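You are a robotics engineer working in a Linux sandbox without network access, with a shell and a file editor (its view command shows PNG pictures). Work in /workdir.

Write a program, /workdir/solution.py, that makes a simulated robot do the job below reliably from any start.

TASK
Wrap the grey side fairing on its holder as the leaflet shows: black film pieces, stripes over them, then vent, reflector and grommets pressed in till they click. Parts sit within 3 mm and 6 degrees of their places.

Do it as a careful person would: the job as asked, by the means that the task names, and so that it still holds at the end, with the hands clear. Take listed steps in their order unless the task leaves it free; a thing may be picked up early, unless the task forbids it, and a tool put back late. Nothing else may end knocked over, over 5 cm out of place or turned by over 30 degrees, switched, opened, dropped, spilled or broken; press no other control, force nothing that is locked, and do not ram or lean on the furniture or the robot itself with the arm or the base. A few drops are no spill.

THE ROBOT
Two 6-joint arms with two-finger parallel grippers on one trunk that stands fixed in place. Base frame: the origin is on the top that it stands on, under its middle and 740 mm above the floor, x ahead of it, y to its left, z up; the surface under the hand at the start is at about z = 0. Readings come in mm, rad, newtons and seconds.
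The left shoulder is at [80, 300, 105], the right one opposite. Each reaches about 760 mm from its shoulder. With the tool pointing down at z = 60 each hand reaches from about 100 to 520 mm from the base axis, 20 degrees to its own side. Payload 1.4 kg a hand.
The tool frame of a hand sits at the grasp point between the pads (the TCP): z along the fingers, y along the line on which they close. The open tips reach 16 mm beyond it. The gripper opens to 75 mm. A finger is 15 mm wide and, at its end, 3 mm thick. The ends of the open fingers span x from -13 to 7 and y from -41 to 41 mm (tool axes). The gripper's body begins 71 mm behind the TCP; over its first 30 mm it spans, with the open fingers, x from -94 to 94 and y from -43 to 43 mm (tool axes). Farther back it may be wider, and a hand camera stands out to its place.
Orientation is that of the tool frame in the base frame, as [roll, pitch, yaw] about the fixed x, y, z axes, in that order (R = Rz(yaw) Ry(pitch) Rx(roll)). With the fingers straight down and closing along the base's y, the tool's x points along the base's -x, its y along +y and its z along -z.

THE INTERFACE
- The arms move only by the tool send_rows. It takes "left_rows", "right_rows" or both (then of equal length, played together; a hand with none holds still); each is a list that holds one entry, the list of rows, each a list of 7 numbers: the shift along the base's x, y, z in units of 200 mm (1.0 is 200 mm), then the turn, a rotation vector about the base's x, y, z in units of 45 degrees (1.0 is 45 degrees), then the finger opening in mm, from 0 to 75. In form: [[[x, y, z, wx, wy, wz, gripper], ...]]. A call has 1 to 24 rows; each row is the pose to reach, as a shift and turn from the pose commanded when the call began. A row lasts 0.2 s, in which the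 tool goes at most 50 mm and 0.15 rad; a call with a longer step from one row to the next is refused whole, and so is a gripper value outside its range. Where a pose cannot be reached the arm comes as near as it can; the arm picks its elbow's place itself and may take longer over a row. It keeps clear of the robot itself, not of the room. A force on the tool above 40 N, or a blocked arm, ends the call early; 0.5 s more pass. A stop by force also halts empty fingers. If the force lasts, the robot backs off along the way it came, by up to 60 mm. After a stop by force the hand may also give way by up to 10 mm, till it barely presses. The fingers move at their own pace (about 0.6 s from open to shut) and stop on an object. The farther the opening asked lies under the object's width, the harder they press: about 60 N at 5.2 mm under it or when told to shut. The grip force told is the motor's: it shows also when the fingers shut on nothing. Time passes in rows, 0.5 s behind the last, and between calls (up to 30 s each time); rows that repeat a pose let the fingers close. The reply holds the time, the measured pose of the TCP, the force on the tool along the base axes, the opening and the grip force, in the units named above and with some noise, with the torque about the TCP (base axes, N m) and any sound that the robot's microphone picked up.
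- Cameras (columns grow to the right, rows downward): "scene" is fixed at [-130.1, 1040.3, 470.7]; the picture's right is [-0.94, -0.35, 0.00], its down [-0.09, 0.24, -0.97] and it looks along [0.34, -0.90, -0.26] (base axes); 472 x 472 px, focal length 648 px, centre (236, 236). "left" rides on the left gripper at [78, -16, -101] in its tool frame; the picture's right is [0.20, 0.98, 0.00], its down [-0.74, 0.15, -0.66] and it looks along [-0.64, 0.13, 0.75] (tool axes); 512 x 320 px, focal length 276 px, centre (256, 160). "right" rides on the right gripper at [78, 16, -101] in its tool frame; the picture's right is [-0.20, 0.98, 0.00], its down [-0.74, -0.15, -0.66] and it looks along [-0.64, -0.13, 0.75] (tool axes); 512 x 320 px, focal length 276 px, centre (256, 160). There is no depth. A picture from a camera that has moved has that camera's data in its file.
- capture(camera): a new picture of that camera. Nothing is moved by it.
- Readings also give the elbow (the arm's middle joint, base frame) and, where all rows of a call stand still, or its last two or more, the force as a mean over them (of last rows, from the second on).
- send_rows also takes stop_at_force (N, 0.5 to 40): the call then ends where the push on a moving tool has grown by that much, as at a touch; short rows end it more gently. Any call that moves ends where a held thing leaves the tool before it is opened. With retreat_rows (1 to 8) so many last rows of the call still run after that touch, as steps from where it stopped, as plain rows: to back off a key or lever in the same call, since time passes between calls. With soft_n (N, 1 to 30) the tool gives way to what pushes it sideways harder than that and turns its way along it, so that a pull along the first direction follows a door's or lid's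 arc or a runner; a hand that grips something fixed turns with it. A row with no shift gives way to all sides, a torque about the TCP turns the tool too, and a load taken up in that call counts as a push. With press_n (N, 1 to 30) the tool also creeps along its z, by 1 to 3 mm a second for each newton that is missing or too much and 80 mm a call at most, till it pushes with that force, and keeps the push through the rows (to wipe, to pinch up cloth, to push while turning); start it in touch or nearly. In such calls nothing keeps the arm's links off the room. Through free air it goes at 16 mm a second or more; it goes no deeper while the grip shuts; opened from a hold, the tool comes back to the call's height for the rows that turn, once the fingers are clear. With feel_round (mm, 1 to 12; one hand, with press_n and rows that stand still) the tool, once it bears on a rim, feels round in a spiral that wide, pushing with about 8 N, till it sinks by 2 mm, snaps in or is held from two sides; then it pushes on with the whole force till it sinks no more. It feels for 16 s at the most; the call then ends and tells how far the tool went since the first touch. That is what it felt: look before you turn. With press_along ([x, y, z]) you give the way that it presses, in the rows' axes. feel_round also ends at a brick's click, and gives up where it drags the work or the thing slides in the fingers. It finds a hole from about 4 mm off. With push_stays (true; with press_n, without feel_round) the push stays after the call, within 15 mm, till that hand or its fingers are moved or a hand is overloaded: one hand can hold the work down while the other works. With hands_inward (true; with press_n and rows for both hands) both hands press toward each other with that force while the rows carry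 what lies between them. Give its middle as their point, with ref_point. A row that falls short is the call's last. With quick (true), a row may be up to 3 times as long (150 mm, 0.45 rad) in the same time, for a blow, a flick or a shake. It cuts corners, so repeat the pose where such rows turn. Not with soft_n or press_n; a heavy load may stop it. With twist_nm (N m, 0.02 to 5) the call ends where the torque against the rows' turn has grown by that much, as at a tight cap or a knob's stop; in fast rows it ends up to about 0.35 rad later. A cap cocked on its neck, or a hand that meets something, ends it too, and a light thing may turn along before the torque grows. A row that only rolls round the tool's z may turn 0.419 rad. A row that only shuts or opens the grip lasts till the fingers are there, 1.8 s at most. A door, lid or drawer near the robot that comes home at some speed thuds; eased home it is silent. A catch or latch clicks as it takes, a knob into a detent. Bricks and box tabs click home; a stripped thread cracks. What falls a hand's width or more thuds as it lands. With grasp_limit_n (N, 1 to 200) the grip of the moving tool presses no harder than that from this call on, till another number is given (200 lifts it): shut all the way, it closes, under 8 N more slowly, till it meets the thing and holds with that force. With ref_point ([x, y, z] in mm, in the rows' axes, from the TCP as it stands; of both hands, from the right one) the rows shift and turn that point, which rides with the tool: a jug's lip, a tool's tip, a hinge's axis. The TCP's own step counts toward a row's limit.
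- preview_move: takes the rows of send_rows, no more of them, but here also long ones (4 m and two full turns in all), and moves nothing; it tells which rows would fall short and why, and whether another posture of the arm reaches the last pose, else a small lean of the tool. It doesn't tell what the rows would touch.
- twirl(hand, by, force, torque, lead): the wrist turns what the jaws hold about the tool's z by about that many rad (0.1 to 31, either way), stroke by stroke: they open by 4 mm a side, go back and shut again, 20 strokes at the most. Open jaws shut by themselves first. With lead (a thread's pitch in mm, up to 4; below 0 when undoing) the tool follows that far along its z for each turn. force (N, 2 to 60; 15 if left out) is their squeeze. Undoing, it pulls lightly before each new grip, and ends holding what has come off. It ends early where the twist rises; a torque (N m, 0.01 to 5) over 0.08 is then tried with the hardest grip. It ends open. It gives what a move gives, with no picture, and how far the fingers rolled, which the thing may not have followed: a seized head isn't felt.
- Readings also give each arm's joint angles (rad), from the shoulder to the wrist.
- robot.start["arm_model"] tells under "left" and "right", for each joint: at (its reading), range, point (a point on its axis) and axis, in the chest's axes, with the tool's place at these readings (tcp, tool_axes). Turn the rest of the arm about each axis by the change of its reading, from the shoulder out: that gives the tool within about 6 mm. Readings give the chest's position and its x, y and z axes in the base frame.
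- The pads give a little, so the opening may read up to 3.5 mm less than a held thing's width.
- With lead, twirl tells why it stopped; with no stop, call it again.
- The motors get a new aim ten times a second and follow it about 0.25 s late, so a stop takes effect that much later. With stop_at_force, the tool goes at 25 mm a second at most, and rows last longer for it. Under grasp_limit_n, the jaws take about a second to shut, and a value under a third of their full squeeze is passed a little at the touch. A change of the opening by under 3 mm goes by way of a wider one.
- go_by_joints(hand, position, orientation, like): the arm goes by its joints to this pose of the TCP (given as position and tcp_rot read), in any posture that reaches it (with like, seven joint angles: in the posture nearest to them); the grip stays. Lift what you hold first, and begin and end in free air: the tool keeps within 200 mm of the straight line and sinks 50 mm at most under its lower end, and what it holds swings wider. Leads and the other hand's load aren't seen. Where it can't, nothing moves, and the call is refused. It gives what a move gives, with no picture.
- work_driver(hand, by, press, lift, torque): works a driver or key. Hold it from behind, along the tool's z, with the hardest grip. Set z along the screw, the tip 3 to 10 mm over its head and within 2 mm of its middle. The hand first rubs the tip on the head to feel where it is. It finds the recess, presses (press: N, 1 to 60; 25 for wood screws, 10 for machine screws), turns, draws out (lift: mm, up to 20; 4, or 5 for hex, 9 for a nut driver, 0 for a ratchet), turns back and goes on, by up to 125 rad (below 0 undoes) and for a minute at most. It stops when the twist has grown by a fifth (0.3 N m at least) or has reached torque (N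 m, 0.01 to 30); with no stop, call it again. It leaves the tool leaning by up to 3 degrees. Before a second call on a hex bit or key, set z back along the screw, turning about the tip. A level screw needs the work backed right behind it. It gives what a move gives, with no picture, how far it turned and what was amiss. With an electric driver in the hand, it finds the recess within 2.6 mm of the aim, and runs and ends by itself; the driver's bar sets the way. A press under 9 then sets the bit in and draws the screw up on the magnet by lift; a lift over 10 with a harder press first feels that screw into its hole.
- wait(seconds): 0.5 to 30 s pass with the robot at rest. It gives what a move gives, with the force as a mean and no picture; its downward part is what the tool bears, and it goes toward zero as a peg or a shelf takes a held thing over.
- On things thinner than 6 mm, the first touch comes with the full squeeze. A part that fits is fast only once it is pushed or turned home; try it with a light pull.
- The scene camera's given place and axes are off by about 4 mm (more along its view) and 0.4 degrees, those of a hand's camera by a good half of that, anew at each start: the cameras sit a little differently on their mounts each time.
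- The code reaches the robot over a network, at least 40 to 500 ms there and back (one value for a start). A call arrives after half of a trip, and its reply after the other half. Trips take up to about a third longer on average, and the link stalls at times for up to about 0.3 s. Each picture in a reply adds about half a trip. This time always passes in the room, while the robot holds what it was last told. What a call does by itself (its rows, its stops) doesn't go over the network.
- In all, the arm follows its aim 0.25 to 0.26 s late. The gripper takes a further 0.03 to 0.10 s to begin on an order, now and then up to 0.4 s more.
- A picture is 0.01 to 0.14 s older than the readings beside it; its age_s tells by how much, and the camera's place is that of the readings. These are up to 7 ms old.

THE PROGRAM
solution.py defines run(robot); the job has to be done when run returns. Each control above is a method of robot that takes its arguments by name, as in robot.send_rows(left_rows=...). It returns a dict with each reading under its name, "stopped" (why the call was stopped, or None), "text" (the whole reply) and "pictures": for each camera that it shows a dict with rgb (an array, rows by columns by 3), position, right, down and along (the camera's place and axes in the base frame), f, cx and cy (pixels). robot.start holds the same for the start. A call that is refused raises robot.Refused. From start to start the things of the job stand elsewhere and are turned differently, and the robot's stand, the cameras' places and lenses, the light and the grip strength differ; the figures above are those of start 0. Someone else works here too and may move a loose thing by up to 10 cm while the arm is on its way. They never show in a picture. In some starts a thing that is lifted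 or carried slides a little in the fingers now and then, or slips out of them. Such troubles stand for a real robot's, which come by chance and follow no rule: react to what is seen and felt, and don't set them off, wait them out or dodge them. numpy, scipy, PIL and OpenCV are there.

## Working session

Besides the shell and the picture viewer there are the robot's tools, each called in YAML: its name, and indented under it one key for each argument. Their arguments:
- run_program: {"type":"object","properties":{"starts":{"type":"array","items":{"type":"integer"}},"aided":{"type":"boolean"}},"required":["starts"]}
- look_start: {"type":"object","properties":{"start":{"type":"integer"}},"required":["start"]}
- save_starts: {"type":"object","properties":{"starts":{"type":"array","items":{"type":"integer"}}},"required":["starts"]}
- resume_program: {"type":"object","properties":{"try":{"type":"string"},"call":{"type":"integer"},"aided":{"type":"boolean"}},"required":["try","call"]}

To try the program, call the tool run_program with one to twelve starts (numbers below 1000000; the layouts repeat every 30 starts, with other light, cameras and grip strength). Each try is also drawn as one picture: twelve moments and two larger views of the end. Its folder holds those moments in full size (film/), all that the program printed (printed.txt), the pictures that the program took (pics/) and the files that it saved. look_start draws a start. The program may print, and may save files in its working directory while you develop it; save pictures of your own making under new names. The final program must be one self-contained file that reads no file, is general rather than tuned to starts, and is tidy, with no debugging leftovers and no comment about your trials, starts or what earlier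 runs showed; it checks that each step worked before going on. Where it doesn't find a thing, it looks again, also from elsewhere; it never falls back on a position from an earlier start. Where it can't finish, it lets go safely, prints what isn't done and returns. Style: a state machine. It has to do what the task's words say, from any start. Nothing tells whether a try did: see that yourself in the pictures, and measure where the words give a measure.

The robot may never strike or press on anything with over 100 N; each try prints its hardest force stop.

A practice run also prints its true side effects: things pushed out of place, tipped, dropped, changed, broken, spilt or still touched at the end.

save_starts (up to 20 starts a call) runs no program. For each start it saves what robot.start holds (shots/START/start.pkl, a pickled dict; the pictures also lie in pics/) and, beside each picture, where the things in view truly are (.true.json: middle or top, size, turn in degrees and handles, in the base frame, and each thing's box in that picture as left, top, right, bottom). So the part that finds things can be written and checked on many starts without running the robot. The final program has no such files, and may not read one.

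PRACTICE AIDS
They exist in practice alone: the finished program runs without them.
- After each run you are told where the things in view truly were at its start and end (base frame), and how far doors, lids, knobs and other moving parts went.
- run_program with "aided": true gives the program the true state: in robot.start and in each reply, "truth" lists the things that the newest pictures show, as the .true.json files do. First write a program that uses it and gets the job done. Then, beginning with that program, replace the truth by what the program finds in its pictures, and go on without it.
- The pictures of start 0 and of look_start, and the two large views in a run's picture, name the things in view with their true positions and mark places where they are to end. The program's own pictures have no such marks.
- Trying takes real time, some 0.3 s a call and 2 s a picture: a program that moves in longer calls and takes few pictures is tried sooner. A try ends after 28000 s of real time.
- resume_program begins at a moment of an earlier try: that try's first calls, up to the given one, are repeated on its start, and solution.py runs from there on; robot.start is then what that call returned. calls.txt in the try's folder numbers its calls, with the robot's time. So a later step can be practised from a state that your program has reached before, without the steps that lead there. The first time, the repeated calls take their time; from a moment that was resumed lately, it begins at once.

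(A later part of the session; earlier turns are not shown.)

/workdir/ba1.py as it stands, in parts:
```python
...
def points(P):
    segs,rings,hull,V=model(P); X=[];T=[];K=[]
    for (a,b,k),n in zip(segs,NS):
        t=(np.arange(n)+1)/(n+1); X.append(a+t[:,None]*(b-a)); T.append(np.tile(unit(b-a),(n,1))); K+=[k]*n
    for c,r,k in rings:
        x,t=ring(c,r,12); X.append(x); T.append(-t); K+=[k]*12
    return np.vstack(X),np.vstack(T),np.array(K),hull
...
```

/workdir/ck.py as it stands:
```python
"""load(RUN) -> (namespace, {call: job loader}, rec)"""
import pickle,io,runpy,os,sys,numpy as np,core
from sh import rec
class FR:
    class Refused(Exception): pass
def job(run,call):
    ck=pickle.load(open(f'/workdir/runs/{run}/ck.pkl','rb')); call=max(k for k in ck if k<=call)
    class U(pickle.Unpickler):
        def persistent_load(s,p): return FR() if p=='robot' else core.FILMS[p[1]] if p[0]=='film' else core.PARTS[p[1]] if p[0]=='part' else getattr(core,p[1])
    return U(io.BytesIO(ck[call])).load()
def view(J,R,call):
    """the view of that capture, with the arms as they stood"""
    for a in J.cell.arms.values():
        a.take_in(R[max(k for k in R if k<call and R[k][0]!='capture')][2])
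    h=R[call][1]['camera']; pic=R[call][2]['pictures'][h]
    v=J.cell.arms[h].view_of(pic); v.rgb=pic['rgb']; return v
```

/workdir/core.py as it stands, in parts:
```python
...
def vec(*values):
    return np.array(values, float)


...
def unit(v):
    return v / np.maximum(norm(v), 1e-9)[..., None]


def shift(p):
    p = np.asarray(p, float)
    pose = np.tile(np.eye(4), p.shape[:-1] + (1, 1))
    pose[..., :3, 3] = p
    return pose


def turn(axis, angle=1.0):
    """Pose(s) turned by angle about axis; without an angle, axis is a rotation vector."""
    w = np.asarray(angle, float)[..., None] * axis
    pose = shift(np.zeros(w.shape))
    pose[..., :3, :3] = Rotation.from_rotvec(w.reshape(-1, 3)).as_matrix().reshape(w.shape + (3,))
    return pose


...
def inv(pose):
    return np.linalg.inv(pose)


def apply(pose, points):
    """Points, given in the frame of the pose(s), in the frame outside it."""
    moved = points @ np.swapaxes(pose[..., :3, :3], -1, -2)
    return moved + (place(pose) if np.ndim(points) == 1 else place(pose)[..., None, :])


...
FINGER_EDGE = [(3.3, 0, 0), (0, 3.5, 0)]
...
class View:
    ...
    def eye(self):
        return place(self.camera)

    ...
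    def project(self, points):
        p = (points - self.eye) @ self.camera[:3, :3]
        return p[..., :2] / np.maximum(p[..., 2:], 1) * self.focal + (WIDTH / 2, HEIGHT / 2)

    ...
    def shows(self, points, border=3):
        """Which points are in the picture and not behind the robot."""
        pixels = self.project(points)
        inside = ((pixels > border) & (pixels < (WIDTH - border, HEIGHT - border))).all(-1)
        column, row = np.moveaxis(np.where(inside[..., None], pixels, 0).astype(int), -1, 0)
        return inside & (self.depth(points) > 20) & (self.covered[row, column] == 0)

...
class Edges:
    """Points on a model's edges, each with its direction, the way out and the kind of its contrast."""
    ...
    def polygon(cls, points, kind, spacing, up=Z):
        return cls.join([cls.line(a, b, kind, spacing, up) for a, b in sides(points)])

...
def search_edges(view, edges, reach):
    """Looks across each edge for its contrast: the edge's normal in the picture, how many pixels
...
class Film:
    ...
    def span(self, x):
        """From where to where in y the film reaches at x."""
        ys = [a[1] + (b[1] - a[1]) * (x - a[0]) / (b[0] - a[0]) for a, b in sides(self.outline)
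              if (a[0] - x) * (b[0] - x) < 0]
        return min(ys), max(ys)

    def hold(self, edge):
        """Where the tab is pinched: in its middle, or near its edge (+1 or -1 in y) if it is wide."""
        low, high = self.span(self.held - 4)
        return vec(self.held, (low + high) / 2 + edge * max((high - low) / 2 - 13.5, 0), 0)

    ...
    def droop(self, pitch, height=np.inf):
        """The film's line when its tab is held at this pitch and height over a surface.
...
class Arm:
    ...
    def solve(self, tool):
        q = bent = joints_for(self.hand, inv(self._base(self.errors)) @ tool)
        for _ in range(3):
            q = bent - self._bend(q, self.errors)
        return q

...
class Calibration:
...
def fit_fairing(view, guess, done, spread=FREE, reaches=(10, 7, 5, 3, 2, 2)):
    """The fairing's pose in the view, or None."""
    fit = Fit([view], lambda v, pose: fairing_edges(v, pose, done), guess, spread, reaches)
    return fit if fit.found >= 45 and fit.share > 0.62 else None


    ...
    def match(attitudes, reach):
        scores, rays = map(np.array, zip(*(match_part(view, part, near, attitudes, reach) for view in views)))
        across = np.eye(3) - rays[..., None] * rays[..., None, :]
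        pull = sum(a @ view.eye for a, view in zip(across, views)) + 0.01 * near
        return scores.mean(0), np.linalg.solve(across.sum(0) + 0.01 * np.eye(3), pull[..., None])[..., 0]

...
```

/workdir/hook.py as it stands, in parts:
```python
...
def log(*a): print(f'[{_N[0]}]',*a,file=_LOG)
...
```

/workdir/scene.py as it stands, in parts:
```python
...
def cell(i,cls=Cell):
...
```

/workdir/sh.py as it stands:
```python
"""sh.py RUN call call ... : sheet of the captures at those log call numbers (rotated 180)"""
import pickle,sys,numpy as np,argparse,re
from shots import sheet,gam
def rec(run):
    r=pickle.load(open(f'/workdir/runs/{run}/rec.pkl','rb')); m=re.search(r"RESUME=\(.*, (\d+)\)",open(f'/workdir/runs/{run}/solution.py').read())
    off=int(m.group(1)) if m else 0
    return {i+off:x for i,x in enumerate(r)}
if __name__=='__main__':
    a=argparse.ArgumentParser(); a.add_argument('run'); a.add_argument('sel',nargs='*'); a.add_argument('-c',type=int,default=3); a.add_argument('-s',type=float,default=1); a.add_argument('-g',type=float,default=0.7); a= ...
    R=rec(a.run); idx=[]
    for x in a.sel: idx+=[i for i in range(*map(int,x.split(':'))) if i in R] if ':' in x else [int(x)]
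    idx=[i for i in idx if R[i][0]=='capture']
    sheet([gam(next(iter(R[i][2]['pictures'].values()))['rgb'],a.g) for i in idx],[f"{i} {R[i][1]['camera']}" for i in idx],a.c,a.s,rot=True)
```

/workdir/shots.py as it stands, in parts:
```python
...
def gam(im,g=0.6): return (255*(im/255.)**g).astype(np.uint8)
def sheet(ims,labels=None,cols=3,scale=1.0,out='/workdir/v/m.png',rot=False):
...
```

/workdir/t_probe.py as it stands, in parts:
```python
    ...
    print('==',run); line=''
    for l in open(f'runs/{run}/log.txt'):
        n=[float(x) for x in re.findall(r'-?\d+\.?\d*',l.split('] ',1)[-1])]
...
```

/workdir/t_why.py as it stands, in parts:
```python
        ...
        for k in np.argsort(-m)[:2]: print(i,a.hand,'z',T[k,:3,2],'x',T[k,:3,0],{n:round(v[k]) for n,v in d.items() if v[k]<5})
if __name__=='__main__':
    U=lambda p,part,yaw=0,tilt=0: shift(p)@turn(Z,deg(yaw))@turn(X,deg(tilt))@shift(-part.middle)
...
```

View /workdir/v/m.png

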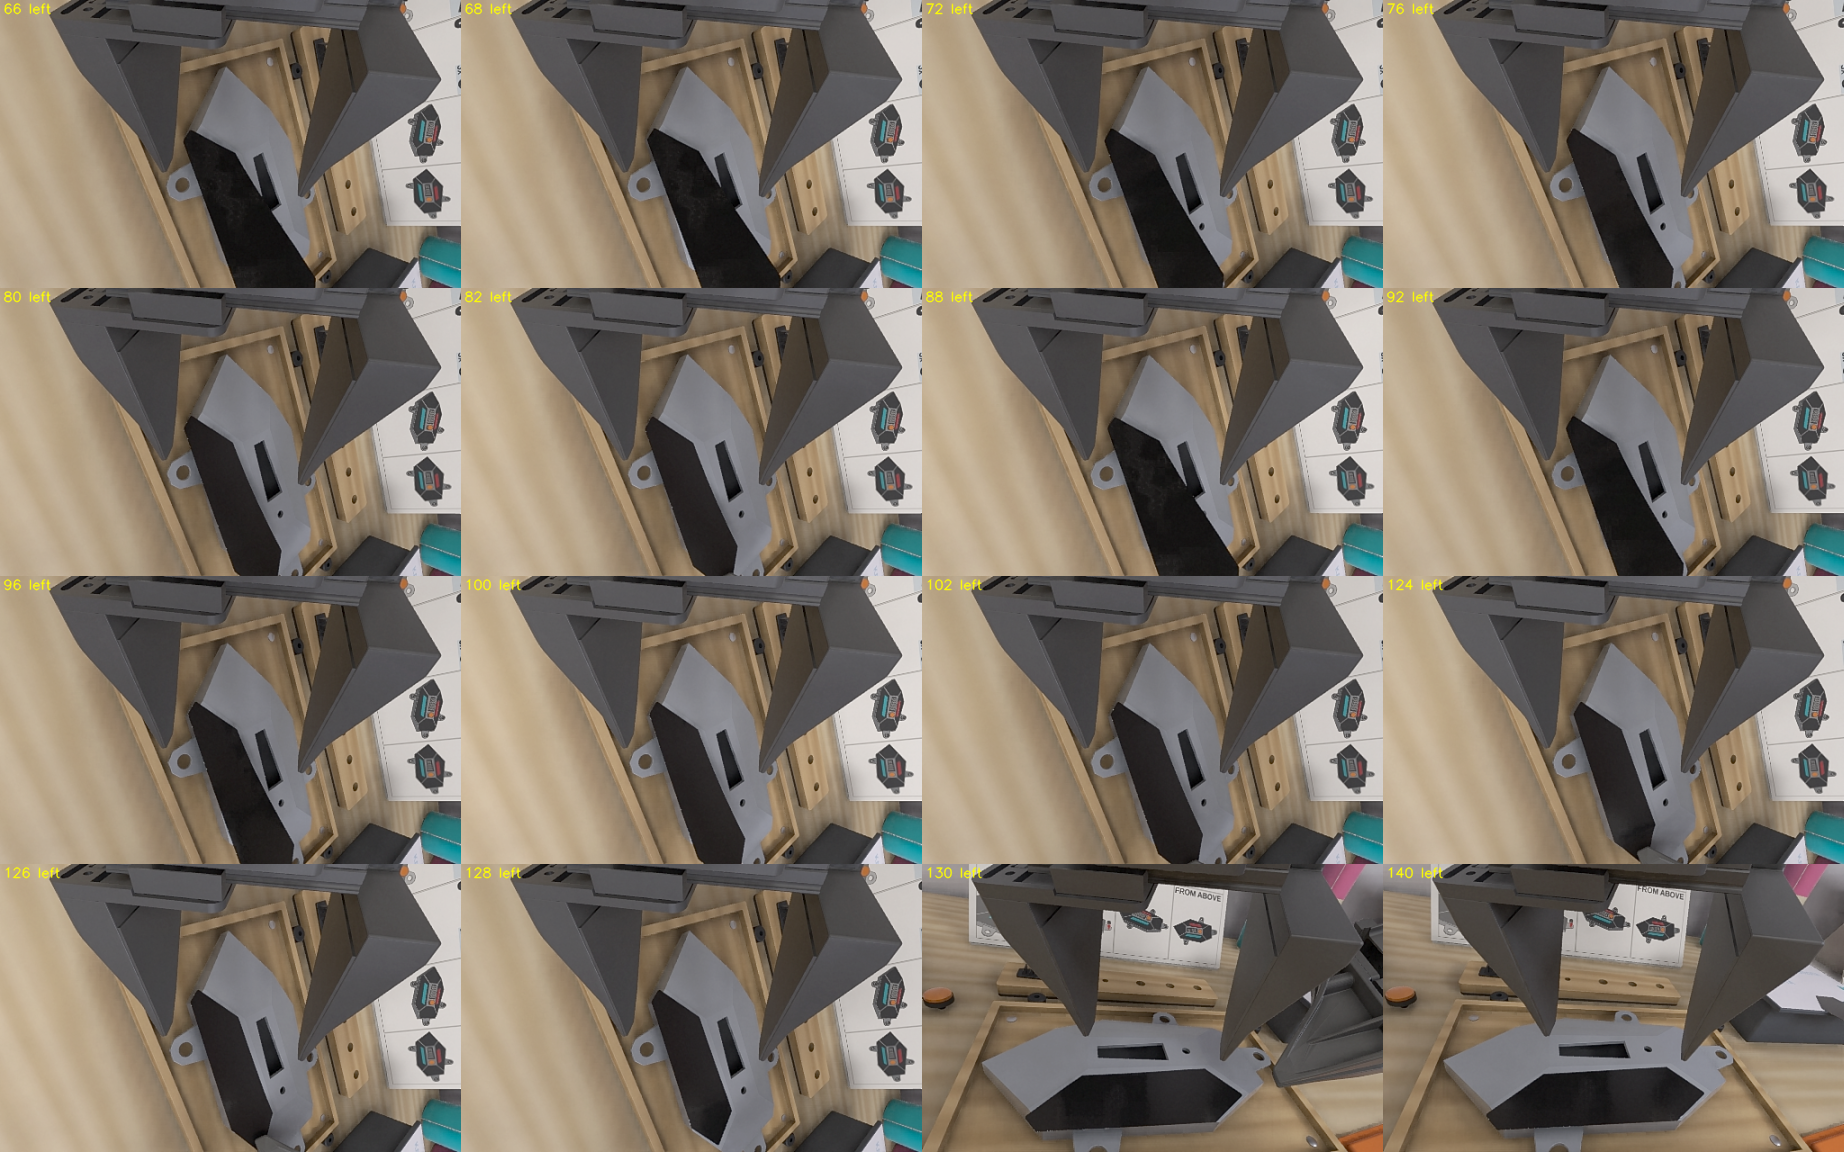

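```bash
cd /workdir && grep -E "SHOT (short|pointed) (L|O|R|C 0 )" runs/034_start{61,67,82}/log.txt | cut -c1-150;  grep -E "SHOT (long) (L|O|R|C 0 )" runs/034_start21/log.txt | cut -c1-150; python3 - <<'E'
from sh import *
ims=[];names=[]
for run,calls in (('034_start61',(119,123,125,127,159,211,213,215)),('034_start82',(67,119,121,123,164,216,218,220)),('034_start21',(69,83,103,123,125,127,129,131))):
    R=rec(run)
    for c in calls:
        if R[c][0]!='capture': c+=1
        ims.append(gam(next(iter(R[c][2]['pictures'].values()))['rgb'],0.7)); names.append(f'{run[9:]} {c}')
sheet(ims,names,4,0.9,rot=True)
E
```

```text
runs/034_start61/log.txt:[121] SHOT pointed C 0 0.873 13.1 holder [ 5.06  0.61 14.7 ] lag [-0.83 -0.54 -1.23]
runs/034_start61/log.txt:[123] SHOT pointed L None 0.873 11.7 holder [ 4.95  0.1  13.27] lag [-1.15 -0.41 -1.9 ]
runs/034_start61/log.txt:[125] SHOT pointed O None 0.873 11.7 holder [ 4.46 -0.26 12.45] lag [-0.68  0.18 -1.  ]
runs/034_start61/log.txt:[127] SHOT pointed R None 0.873 11.7 holder [-14.73   1.35  41.12] lag [-0.47 -0.31 -0.33]
runs/034_start61/log.txt:[209] SHOT short C 0 0.873 11.7 holder [ 3.8  -0.94 11.33] lag [-0.51  0.52 -0.59]
runs/034_start61/log.txt:[211] SHOT short L None 0.873 11.7 holder [ 3.32 -0.04 11.21] lag [-0.02  0.2   0.31]
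runs/034_start61/log.txt:[213] SHOT short O None 0.873 11.7 holder [ 2.23  0.65 10.15] lag [ 0.14 -0.07  0.4 ]
runs/034_start61/log.txt:[215] SHOT short R None 0.873 11.7 holder [-13.61   4.87  38.97] lag [-0.43 -0.78  1.05]
runs/034_start67/log.txt:[115] SHOT pointed C 0 0.785 13.1 holder [ 3.9  -1.2  14.69] lag [-0.2   1.2  -1.44]
runs/034_start67/log.txt:[117] SHOT pointed L None 0.785 11.1 holder [ 3.64 -1.53 13.4 ] lag [-0.7   0.49 -3.05]
runs/034_start67/log.txt:[119] SHOT pointed O None 0.785 11.1 holder [ 5.85 -0.65 14.99] lag [-2.15  0.04 -3.54]
runs/034_start67/log.txt:[121] SHOT pointed R None 0.785 11.1 holder [-17.98  -5.52  36.64] lag [-0.44 -0.22 -0.45]
runs/034_start67/log.txt:[200] SHOT short C 0 0.785 11.1 holder [ 3.26 -0.34 11.48] lag [-0.04  0.3  -0.52]
runs/034_start67/log.txt:[202] SHOT short L None 0.785 11.1 holder [ 2.54 -0.64 11.88] lag [ 0.07  0.34 -0.3 ]
runs/034_start67/log.txt:[204] SHOT short O None 0.785 11.1 holder [ 2.56 -1.08 12.18] lag [-0.67  0.82 -0.96]
runs/034_start67/log.txt:[206] SHOT short R None 0.785 11.1 holder [-15.14  15.06  35.81] lag [-0.37  0.19 -0.48]
runs/034_start82/log.txt:[117] SHOT pointed C 0 0.698 13.1 holder [ 3.43 -0.26 13.52] lag [-0.33 -0.26 -1.11]
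runs/034_start82/log.txt:[119] SHOT pointed L None 0.785 11.1 holder [ 3.91 -0.4  11.61] lag [-0.59  0.96 -0.28]
runs/034_start82/log.txt:[121] SHOT pointed O None 0.785 11.1 holder [ 4.93  0.68 13.9 ] lag [-1.15  0.18 -1.82]
runs/034_start82/log.txt:[123] SHOT pointed R None 0.785 11.1 holder [-17.8    0.19  36.88] lag [-0.12 -0.09  0.2 ]
runs/034_start82/log.txt:[214] SHOT short C 0 0.698 10.4 holder [ 4.33 -0.59 10.73] lag [-0.67 -0.04 -0.42]
runs/034_start82/log.txt:[216] SHOT short L None 0.698 10.4 holder [ 2.76 -0.65 10.2 ] lag [-0.81  0.47 -0.01]
runs/034_start82/log.txt:[218] SHOT short O None 0.698 10.4 holder [ 2.33 -0.36 10.12] lag [-0.3   0.39  0.06]
runs/034_start82/log.txt:[220] SHOT short R None 0.698 10.4 holder [-17.99   9.99  32.87] lag [-0.59  0.13  0.37]
[123] SHOT long C 0 0.611 33.0 holder [ 7.04 -0.28 35.18] lag [ 0.42 -0.69 -1.94]
[125] SHOT long L None 0.611 9.7 holder [ 0.71  0.75 11.17] lag [ 0.21 -1.74 -1.33]
[127] SHOT long O None 0.611 9.7 holder [0.91 0.92 9.99] lag [ 0.04 -1.63 -0.49]
[129] SHOT long R None 0.611 9.7 holder [-23.43   0.1   32.86] lag [0. 0. 0.]
```

View /workdir/v/m.png

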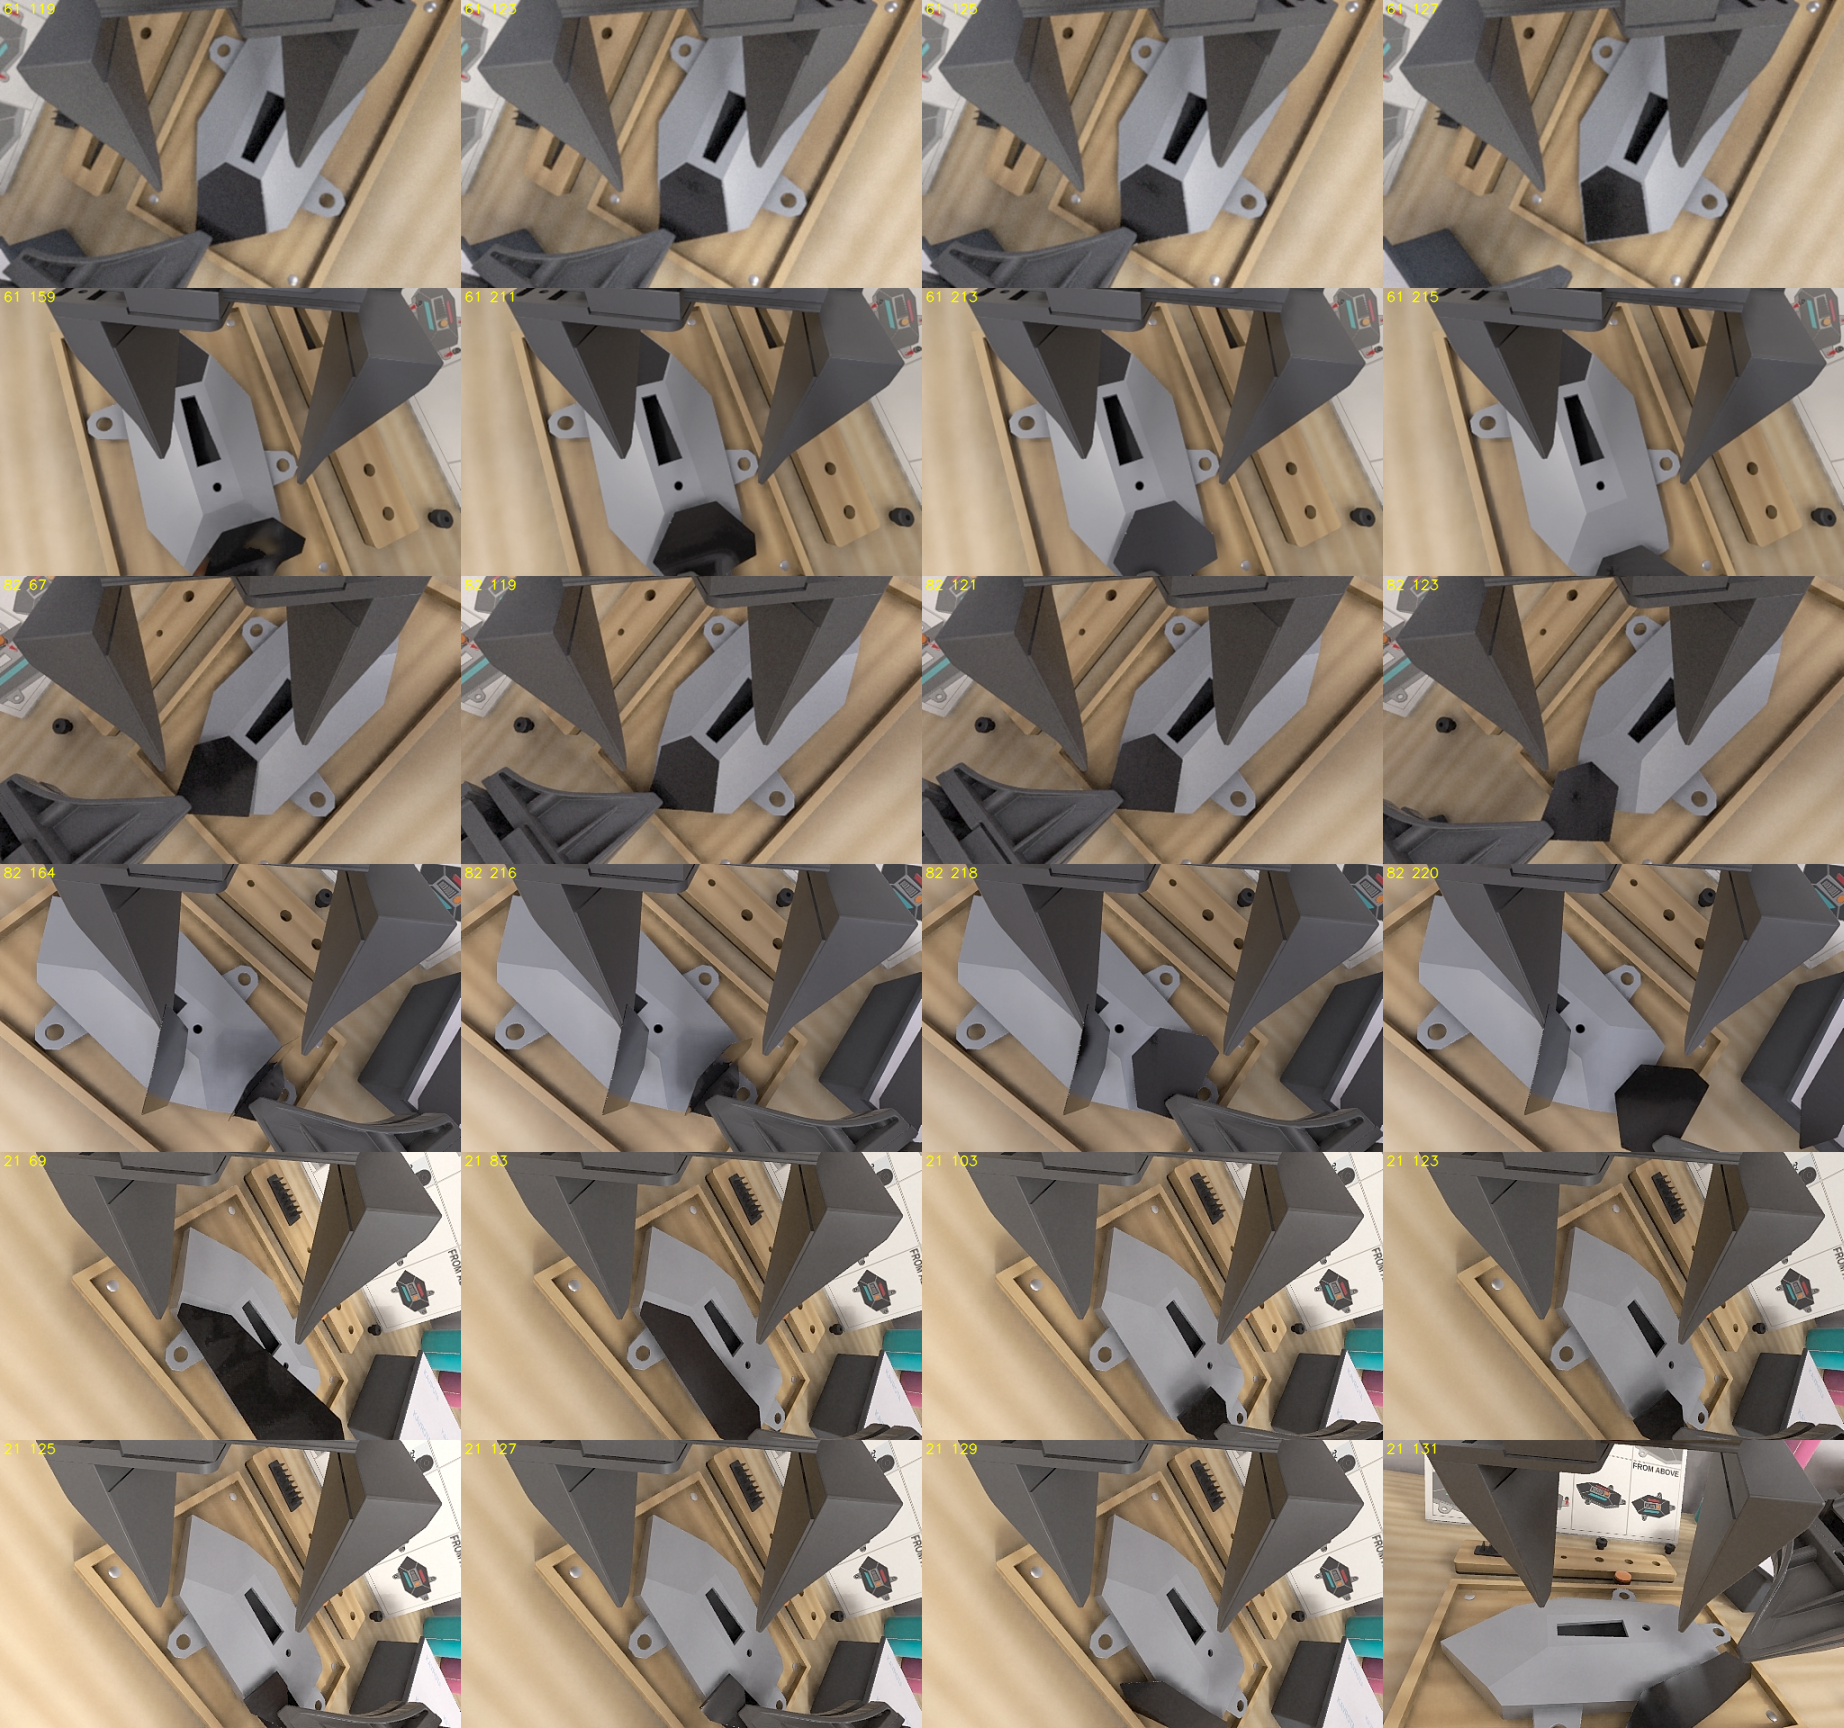

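```bash
cd /workdir && cat > t_chain.py <<'E'
import sys,re,time
from core import *
from ck import job,view,rec
np.set_printoptions(precision=1,suppress=True,linewidth=200)
def bend(film,state,points):
    x,y,heading,lean,*slopes=state
    ends=film.droop(0.0)[:,0]
    back,up=(np.r_[np.cumsum((np.diff(ends)*f(slopes))[::-1])[::-1],0] for f in (np.cos,np.sin))
    u=points[:,0]; height=np.interp(u,ends,up)
    bent=np.c_[np.maximum(u,ends[-1])-np.interp(u,ends,back),points[:,1]+lean*height,height]
    return apply(shift([x,y,0])@turn(Z,heading),bent)
def fit_bent(v,film,target,guess,prior,centre,reaches):
    flat=Edges.polygon(film.outline,FINGER_EDGE if film.wide else film.kind,2); flat=flat[flat.points[:,0]>film.held]
    state=guess.copy()
    for reach in reaches:
        p,a,o=(apply(target,bend(film,state,flat.points+d)) for d in (0,0.3*flat.along,0.3*flat.outward))
        shown=v.shows(p)
        if shown.sum()<5: return state,0,0,None
        e=Edges(p,unit(a-p),unit(o-p),flat.kinds)[shown]
        normal,misses,found=search_edges(v,e,reach); px=v.project(e.points)
        slopes=np.stack([((v.project(apply(target,bend(film,state+d,flat.points[shown])))-px)*normal).sum(1)/1e-3 for d in 1e-3*np.eye(len(state))],1)
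        step=np.zeros(len(state))
        for scale in (reach/2,reach/3,reach/5,reach/5):
            w=found/(1+((misses-slopes@step)/scale)**2)/max(1.0,reach/2)**2
            info=(slopes.T*w)@slopes
            step=np.linalg.solve(info+prior,slopes.T@(w*misses)-prior@(state-centre))
        state=state+step
    return state,int((found&(abs(misses-slopes@step)<1)).sum()),len(found),np.linalg.inv(info+prior)
def measure(v,film,target,pitch,height,hold,last=None,flat=False):
    line=film.droop(pitch,height); d=np.diff(line,axis=0); s=np.arctan2(d[:,2],d[:,1]).clip(0)*(not flat); links=np.diff(line[:,0])
    centre=np.r_[0,0,0,0,s]
    prior=np.diag(1/np.r_[10,15,0.2,0.05,np.where(s>0.02,0.09,0.02)]**2); prior[4,4]=1/0.04**2
    g=np.r_[0,0,0,0,links*np.cos(s)]/2.5; prior=prior+np.outer(g,g)
    starts=[centre+np.r_[dx,-hold[0]*a,a,0,0*s]+np.r_[hold[1]*a,0,0,0,0*s] for dx in (0,-7,7) for a in np.arange(-21,22,7)/film.free]
    if last is not None: starts=[np.r_[last[:4],s]]
    best=max((fit_bent(v,film,target,g0,prior,centre,(10,7,5,3,2,2)) for g0 in starts),key=lambda r:r[1])
    if last is not None and best[1]<0.7*best[2]: return measure(v,film,target,pitch,height,hold,None,flat)
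    return best
if __name__=='__main__':
  for run in sys.argv[1:]:
    R=rec(run); last=None; name0=None
    for l in open(f'runs/{run}/log.txt'):
        m=re.match(r'\[(\d+)\] SHOT (\w+) (\w) (\S+) (\S+) (\S+) holder \[(.*?)\]',l)
        if not m: continue
        call,name,tag,share,pitch,h,hp=m.groups(); call=int(call); hp=np.array(hp.split(),float)
        if name!=name0: J=job(run,call); last=None; name0=name; w=J.work; film=w.film; hold=film.hold(w.edge); print('==',run,name,'hold',hold[:2])
        v=view(J,R,call)
        ff=fit_fairing(v,J.cell.fairing,J.cell.done,reaches=(7,5,3,2,2))
        if ff is not None: F=ff.pose
        elif last is None: F=J.cell.fairing
        st,found,seen,cov=measure(v,film,F@film.target,float(pitch),float(h),hold,last,tag=='R'); last=st
        tip=vec(film.length/2,np.mean(film.span(film.length/2-1)),0); b=bend(film,st,np.array([tip,hold]))
        if tag in 'LOR' or share in ('0.7','0.6','0.5','0.4','0.3','0.2','0.1','0'):
            print(tag,share[:3].ljust(3),'F' if ff else '-',f'{found}/{seen}','tip',(b[0]-tip)[:2],'tab-holder',b[1]-hold-hp,'hy %.1f'%hp[1],'hd %.1f lean %.1f'%tuple(np.degrees(st[2:4])),np.degrees(st[4:]).round().astype(int))
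E
python3 t_chain.py 034_start5 034_start42 | cut -c1-130
```

```text
== 034_start5 long hold [-66.9   1.7]
A 0.7 - 126/135 tip [1.4 6.9] tab-holder [-0.6  1.  -1.9] hy -0.2 hd 3.3 lean -0.2 [35 58 60 58 48 36 29]
A 0.6 F 133/136 tip [1.9 8.3] tab-holder [ 0.6  0.9 -1.8] hy 0.5 hd 2.9 lean -0.8 [35 57 57 52 41 27 18]
A 0.5 - 134/138 tip [2.3 9.2] tab-holder [ 1.1  0.9 -2.1] hy 1.0 hd 2.7 lean -1.4 [35 56 53 46 33 19 10]
A 0.4 - 134/141 tip [1.8 8.1] tab-holder [ 1.1  0.9 -2.5] hy 0.7 hd 2.1 lean -1.7 [35 54 51 41 27 13  1]
A 0.3 F 141/144 tip [1.9 8. ] tab-holder [ 1.8  0.7 -1.7] hy 0.9 hd 2.1 lean -1.6 [35 51 45 33 19  7  0]
A 0.2 - 142/146 tip [2.1 7.6] tab-holder [ 2.2  0.7 -1.2] hy 0.8 hd 2.1 lean -1.4 [35 47 39 26 13  3  0]
A 0.1 F 144/149 tip [2.  8.2] tab-holder [ 2.9  1.  -0.2] hy 0.9 hd 2.4 lean -0.7 [35 41 31 19  7  0  0]
A 0   F 152/152 tip [1.8 8.3] tab-holder [ 2.1  1.3 -0.7] hy 1.2 hd 2.3 lean -0.2 [35 36 23  9  1 -1 -1]
B 0.7 - 130/134 tip [1.6 7.8] tab-holder [ 0.4  0.9 -0.6] hy 2.4 hd 2.5 lean -0.1 [35 56 60 58 49 37 30]
B 0.6 - 130/138 tip [2.6 2.6] tab-holder [ 0.8  0.8 -1.3] hy -2.5 hd 1.9 lean -0.4 [35 56 56 52 41 28 20]
B 0.5 - 138/138 tip [2.7 9.4] tab-holder [ 1.3  0.9 -1.2] hy 3.1 hd 1.8 lean -1.3 [35 55 53 46 34 20 10]
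B 0.4 F 137/143 tip [2.9 4.6] tab-holder [ 1.6  1.7 -2. ] hy -2.4 hd 1.4 lean -1.9 [35 55 51 41 27 13  1]
B 0.3 F 140/144 tip [3.  4.7] tab-holder [ 2.5  0.2 -1.5] hy -0.3 hd 1.4 lean -1.4 [35 51 44 33 20  9  0]
B 0.2 F 141/147 tip [3.  4.5] tab-holder [ 3.   1.3 -0.5] hy -1.7 hd 1.5 lean -1.5 [35 47 39 27 14  3  0]
B 0.1 - 145/150 tip [3.1 4.8] tab-holder [3.4 1.2 0.3] hy 0.5 hd 1.2 lean -0.3 [35 41 31 19  9  0  0]
B 0   F 152/152 tip [3.3 4.8] tab-holder [4.1 2.  0.4] hy -1.3 hd 2.0 lean 1.3 [35 35 23 13  1  0  0]
C 0.7 - 128/136 tip [3.  2.3] tab-holder [ 1.3  1.5 -0.8] hy -1.1 hd 1.5 lean 0.4 [35 57 60 57 49 37 30]
C 0.6 - 132/136 tip [3.  4.4] tab-holder [ 1.6  1.5 -1.7] hy -0.4 hd 1.7 lean -0.1 [35 56 57 53 42 28 19]
C 0.5 F 134/138 tip [3.5 3.5] tab-holder [ 1.5  1.5 -1.9] hy -0.8 hd 1.0 lean -0.6 [35 55 54 47 34 20 10]
C 0.4 F 136/142 tip [2.8 3.8] tab-holder [ 1.7  1.7 -1.8] hy -1.4 hd 1.0 lean -1.1 [35 54 51 42 28 14  1]
C 0.3 F 140/144 tip [2.8 3.7] tab-holder [ 2.1  1.6 -1.4] hy -1.2 hd 0.9 lean -1.2 [35 50 45 34 20  8  0]
C 0.2 F 141/147 tip [3.  3.7] tab-holder [ 2.3  1.5 -1.4] hy -1.1 hd 1.0 lean -1.0 [35 47 40 27 13  1  0]
C 0.1 F 146/150 tip [3.1 3.8] tab-holder [ 2.6  1.7 -0.5] hy -0.9 hd 1.1 lean -0.6 [35 42 32 19  6  0  0]
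C 0   F 152/152 tip [3.1 4. ] tab-holder [2.9 1.5 0. ] hy -0.6 hd 1.4 lean 0.8 [35 35 23 12  1  0  0]
L Non F 156/156 tip [3.  3.9] tab-holder [ 1.5  1.2 -1.9] hy -0.2 hd 1.2 lean 1.2 [35  9  1  0  0  0  0]
O Non F 156/156 tip [3.1 4. ] tab-holder [ 2.2  1.4 -0.6] hy -0.4 hd 1.1 lean -0.4 [35 14  1  0 -1 -1 -1]
R Non F 157/157 tip [3.2 3.9] tab-holder [ 26.2   2.2 -32.6] hy -1.1 hd 1.1 lean -0.0 [ 0  0  0  0 -1 -1 -1]
== 034_start5 teal hold [-35.   0.]
A 0.7 F 82/82 tip [-0.4  0.7] tab-holder [-0.6  1.4  0.6] hy 1.0 hd -1.5 lean 0.2 [35 44 41 39]
A 0.6 F 83/83 tip [-1.1  0.1] tab-holder [-0.6  1.8 -0.3] hy -0.1 hd -1.2 lean 0.2 [35 41 36 33]
A 0.5 F 82/82 tip [-0.2  0.1] tab-holder [-0.5  2.   0.4] hy -0.3 hd -1.1 lean 0.2 [35 37 31 27]
A 0.4 F 82/82 tip [-0.6 -0.2] tab-holder [-0.6  1.8  0.4] hy 0.0 hd -1.4 lean 0.3 [35 34 27 21]
A 0.3 F 81/81 tip [-0.7 -0.7] tab-holder [-0.6  1.8  0.4] hy -0.7 hd -1.2 lean 0.3 [35 32 23 15]
A 0.2 F 80/80 tip [-1.2 -0.1] tab-holder [-0.7  1.7  0.8] hy -0.1 hd -1.2 lean 0.2 [35 29 19 10]
A 0.1 F 81/81 tip [-1.5 -0.3] tab-holder [-1.2  1.6  0.3] hy -0.4 hd -1.1 lean -0.2 [35 27 13  5]
A 0   F 80/80 tip [-1.6 -0.4] tab-holder [-1.3  1.5 -0.5] hy -0.3 hd -1.0 lean 0.1 [35 23  8  0]
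B 0.7 F 83/83 tip [0.1 2.5] tab-holder [0.1 1.8 0.2] hy 2.3 hd -1.0 lean 0.5 [35 43 42 40]
B 0.6 F 82/82 tip [-0.6 -2.6] tab-holder [-0.2  1.7  0.1] hy -2.7 hd -1.4 lean -0.2 [35 41 37 31]
B 0.5 F 82/82 tip [-1.2  1.4] tab-holder [-0.6  1.5 -0.3] hy 1.6 hd -0.9 lean 0.5 [35 37 33 28]
B 0.4 F 82/82 tip [-0.9 -1.9] tab-holder [-0.3  1.9  0.3] hy -2.1 hd -1.2 lean 0.0 [35 35 27 20]
B 0.3 F 80/80 tip [-0.9  4.4] tab-holder [-0.2  0.9  1.1] hy 2.7 hd 0.5 lean -0.1 [35 32 23 15]
B 0.2 F 80/80 tip [-0.8 -1. ] tab-holder [-0.6  1.2  0.4] hy -2.7 hd 0.2 lean -0.1 [35 30 18  9]
B 0.1 F 80/80 tip [-0.9  2. ] tab-holder [-0.9 -0.1  1.1] hy 1.1 hd 0.6 lean -0.2 [35 27 14  4]
B 0   F 80/80 tip [-0.8  2. ] tab-holder [-0.3  1.1  0.9] hy -0.9 hd 1.3 lean 0.2 [35 23  9  0]
C 0.7 F 82/82 tip [-1.2  1. ] tab-holder [-0.8  0.9 -0.4] hy -1.0 hd 0.8 lean -0.1 [35 44 41 39]
C 0.6 F 82/82 tip [-0.9  2.4] tab-holder [-0.4  1.1  0. ] hy 0.3 hd 0.8 lean -0.0 [35 41 36 33]
C 0.5 F 82/82 tip [-0.8  1.4] tab-holder [-0.3  1.3  0.2] hy -0.7 hd 0.7 lean -0.1 [35 38 31 27]
C 0.4 F 80/80 tip [-0.7  1.9] tab-holder [-0.3  1.4  0.7] hy -0.1 hd 0.4 lean 0.0 [35 35 27 21]
C 0.3 F 81/81 tip [-0.5  1.2] tab-holder [-0.1  1.2  1. ] hy -0.4 hd 0.2 lean -0.1 [35 32 23 15]
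C 0.2 F 81/81 tip [-0.8  1.2] tab-holder [0.1 1.4 0.7] hy -0.5 hd 0.2 lean -0.2 [35 30 18  9]
C 0.1 F 80/80 tip [-0.2  2.2] tab-holder [-0.1  1.2  1. ] hy -0.1 hd 0.7 lean -0.4 [35 27 14  4]
C 0   F 82/82 tip [-0.3  2.2] tab-holder [ 0.5  0.8 -0.2] hy -0.1 hd 1.3 lean 1.1 [35 22 10  0]
L Non F 82/82 tip [-0.4  2.1] tab-holder [ 0.4  0.8 -0.1] hy 0.1 hd 0.9 lean 0.5 [35 10  0  0]
O Non F 80/80 tip [0.6 2.5] tab-holder [-1.   0.6 -1.5] hy 1.8 hd 0.2 lean 0.2 [35 10  0  0]
R Non F 86/86 tip [-0.3  5.4] tab-holder [ 22.4   5.5 -32. ] hy 0.1 hd -0.1 lean -0.0 [0 0 0 0]
== 034_start42 tapered hold [-62.2  -4.7]
A 0.7 F 138/145 tip [3.2 3.4] tab-holder [-2.8  0.2 -1.2] hy 1.8 hd 1.8 lean 1.0 [35 51 55 52 45 38 30]
A 0.6 F 137/139 tip [2.1 2.3] tab-holder [-0.6 -0.5 -1.6] hy 0.9 hd 1.7 lean 0.7 [35 50 53 48 39 31 22]
A 0.5 F 133/138 tip [2.  2.6] tab-holder [-0.6  0.2 -1.2] hy 1.5 hd 0.7 lean 0.3 [35 50 50 43 33 23 14]
A 0.4 F 123/138 tip [2.  1.6] tab-holder [ 0.1 -0.  -1.6] hy 0.6 hd 0.5 lean -0.0 [35 50 48 39 27 16  6]
A 0.3 F 124/138 tip [0.1 1.3] tab-holder [-0.8  0.6 -2.4] hy 0.6 hd -0.2 lean -0.6 [35 47 44 32 20 11  0]
A 0.2 F 123/139 tip [0.  1.3] tab-holder [-0.7  0.6 -2.1] hy 0.5 hd -0.0 lean -0.3 [35 44 39 26 14  4  0]
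A 0.1 F 127/143 tip [0.2 1.7] tab-holder [-0.5 -0.  -2. ] hy 1.0 hd 0.3 lean -0.1 [35 43 31 14  1  0  0]
A 0   F 126/144 tip [0.2 1.5] tab-holder [ 0.3  0.6 -2.1] hy 0.4 hd 0.0 lean -1.1 [35 35 24  9  0  0  0]
B 0.7 F 138/143 tip [3.9 4. ] tab-holder [ 0.6 -0.9 -1.4] hy 3.5 hd 1.2 lean 0.4 [35 51 56 53 47 41 32]
B 0.6 F 133/138 tip [ 4.8 -1.2] tab-holder [ 0.2 -0.2 -1.8] hy -1.4 hd 0.7 lean 0.6 [35 50 52 47 39 32 22]
B 0.5 F 133/139 tip [3.5 4.4] tab-holder [ 1.   0.2 -1.5] hy 3.8 hd 0.4 lean 0.3 [35 49 50 43 34 24 15]
B 0.4 F 124/138 tip [5.7 0.3] tab-holder [ 1.9  0.3 -0.8] hy -1.1 hd -0.2 lean -1.3 [35 50 48 37 26 16  5]
B 0.3 F 123/138 tip [4.5 3. ] tab-holder [ 2.   0.9 -1.5] hy 2.9 hd -0.4 lean -0.1 [35 47 45 33 21  9  0]
B 0.2 F 123/140 tip [4.8 2.9] tab-holder [4.1 0.8 0.5] hy 1.4 hd -0.7 lean -2.8 [35 44 38 24 14  2  0]
B 0.1 F 127/143 tip [4.8 2.8] tab-holder [ 4.1 -0.   0.2] hy 3.2 hd -1.3 lean -3.5 [35 37 31 19  9  1  0]
B 0   F 115/142 tip [5.  2.9] tab-holder [4.8 1.1 2.5] hy 1.5 hd -1.3 lean -6.4 [35 32 19 12  8  0  0]
C 0.7 F 143/146 tip [5.7 1.1] tab-holder [ 1.  -0.4 -1.6] hy 0.8 hd 1.9 lean 1.5 [35 51 55 52 46 39 31]
C 0.6 F 140/141 tip [3.8 3.1] tab-holder [ 1.2 -0.8 -1.4] hy 1.8 hd 1.6 lean 0.6 [35 50 52 48 39 30 23]
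C 0.5 F 128/139 tip [3.7 1.6] tab-holder [ 0.3  0.  -2.1] hy 1.3 hd 0.5 lean 0.6 [35 51 51 45 32 20 12]
C 0.4 F 125/138 tip [4.2 0.2] tab-holder [ 2.3 -0.  -1. ] hy 0.3 hd -0.5 lean -0.8 [35 50 49 38 26 16  4]
C 0.3 F 125/140 tip [3.9 0.4] tab-holder [ 2.6 -0.5 -1. ] hy -0.2 hd -0.1 lean -1.3 [35 47 44 30 21  8  0]
C 0.2 F 128/140 tip [4.  0.4] tab-holder [ 2.9 -0.8 -1.4] hy -0.3 hd -0.2 lean -2.1 [35 42 37 25 18  6  0]
C 0.1 F 134/143 tip [4.  0.3] tab-holder [ 2.5  0.4 -1.7] hy -1.0 hd -0.4 lean -2.5 [35 38 30 19  9  0  0]
C 0   F 144/144 tip [3.9 0.5] tab-holder [ 2.2 -0.  -1.8] hy -0.6 hd 0.2 lean -1.5 [35 33 22 11 -1  0  0]
L Non F 143/143 tip [3.6 0.7] tab-holder [ 1.2  1.1 -0.8] hy -1.7 hd 0.4 lean -0.9 [40 13  4  0  0  0  0]
O Non F 142/143 tip [3.5 0.3] tab-holder [ 1.5  1.5 -0.9] hy -2.0 hd 0.3 lean -0.1 [40 15  1  0  0  0  0]
R Non F 146/146 tip [3.8 0.4] tab-holder [ 23.8  -0.6 -38.6] hy 0.5 hd 0.2 lean -0.0 [ 0  0  0  0  0 -1  0]
== 034_start42 red hold [-24.   0.]
A 0.7 F 64/64 tip [ 7.2 -0. ] tab-holder [8.2 0.6 2.9] hy -0.9 hd -0.2 lean -0.7 [35 38 36]
A 0.6 F 64/64 tip [ 7.2 -0.6] tab-holder [ 8.2 -0.3  0.8] hy 0.2 hd -1.0 lean -0.7 [35 34 31]
A 0.5 F 64/64 tip [ 7.2 -1.2] tab-holder [ 8.7 -0.5  3.3] hy -0.8 hd -0.2 lean -0.5 [35 31 26]
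A 0.4 F 64/64 tip [5.4 0.2] tab-holder [6.3 0.7 1.9] hy -0.9 hd 0.1 lean -0.6 [36 28 22]
A 0.3 F 64/64 tip [5.3 0.4] tab-holder [6.2 0.7 1.9] hy 0.4 hd -0.8 lean -0.3 [37 25 16]
A 0.2 F 63/63 tip [4.9 0.3] tab-holder [6.  0.9 3.1] hy -0.5 hd -0.0 lean 0.1 [38 23 11]
A 0.1 F 64/64 tip [3.8 0.8] tab-holder [4.9 1.3 1.9] hy -0.8 hd 0.2 lean -0.4 [39 19  7]
A 0   F 63/64 tip [4.1 1.9] tab-holder [4.6 1.7 1.1] hy -0.3 hd 0.4 lean -0.7 [40 16  0]
B 0.7 F 64/64 tip [3.8 3.2] tab-holder [ 6.4 -0.5  1.3] hy 2.9 hd 0.2 lean -0.9 [35 37 37]
B 0.6 - 64/64 tip [ 4.4 -2.3] tab-holder [5.4 0.6 2.9] hy -3.8 hd 0.4 lean -0.8 [35 34 31]
B 0.5 F 64/64 tip [4.7 2.7] tab-holder [ 5.8 -0.3  0.1] hy 3.0 hd -0.4 lean -0.6 [35 31 26]
B 0.4 F 64/64 tip [ 4.2 -0.7] tab-holder [4.9 0.7 2.7] hy -1.6 hd -0.0 lean -0.4 [36 28 21]
B 0.3 F 64/64 tip [3.4 3. ] tab-holder [ 4.4  0.5 -0.7] hy 2.4 hd -0.2 lean -0.4 [37 25 17]
B 0.2 F 64/64 tip [3.1 1.9] tab-holder [3.7 0.9 3.6] hy -0.8 hd 1.5 lean -0.6 [38 22 12]
B 0.1 F 62/64 tip [3.4 0.8] tab-holder [ 3.5  0.6 -0.6] hy 0.7 hd -0.6 lean -0.2 [39 19  7]
B 0   F 53/64 tip [2.6 2.2] tab-holder [2.9 2.  1.2] hy -0.8 hd 0.8 lean -0.6 [40 16  0]
C 0.7 F 64/64 tip [ 8.7 -0.9] tab-holder [ 9.  -0.4  1.8] hy -0.4 hd -0.6 lean -0.7 [35 38 36]
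C 0.6 F 64/64 tip [ 7.6 -0.1] tab-holder [8.1 0.1 1. ] hy -0.1 hd -0.5 lean -0.6 [35 34 31]
C 0.5 F 64/64 tip [6.5 0. ] tab-holder [ 7.1  0.5 -0.5] hy -0.1 hd -0.7 lean -0.6 [35 31 26]
C 0.4 F 64/64 tip [ 6.9 -0.3] tab-holder [7.1 0.6 1.3] hy -0.7 hd -0.5 lean -0.4 [36 28 22]
C 0.3 F 64/64 tip [5.9 1.1] tab-holder [5.2 1.5 0.4] hy -0.6 hd 0.0 lean -0.4 [37 25 17]
C 0.2 F 64/64 tip [5.  0.7] tab-holder [ 4.6  1.6 -0.1] hy -0.9 hd -0.1 lean -0.4 [38 22 12]
C 0.1 F 64/64 tip [5.1 0.5] tab-holder [4.4 1.5 0.3] hy -1.0 hd -0.1 lean -0.4 [39 19  7]
C 0   F 45/64 tip [4.5 1.1] tab-holder [ 3.6  2.6 -0.7] hy -1.5 hd -0.1 lean -0.4 [40 16  0]
L Non F 60/64 tip [5.  0.8] tab-holder [ 4.6  1.4 -0.2] hy -0.4 hd -0.3 lean -0.1 [40  9  0]
O Non F 54/64 tip [5.  0.9] tab-holder [ 4.2  1.2 -0.2] hy -0.0 hd -0.4 lean -0.2 [40  8  0]
R Non F 64/64 tip [5.  0.8] tab-holder [ 24.3   2.4 -31.8] hy -0.9 hd -0.6 lean 0.0 [0 0 0]
```

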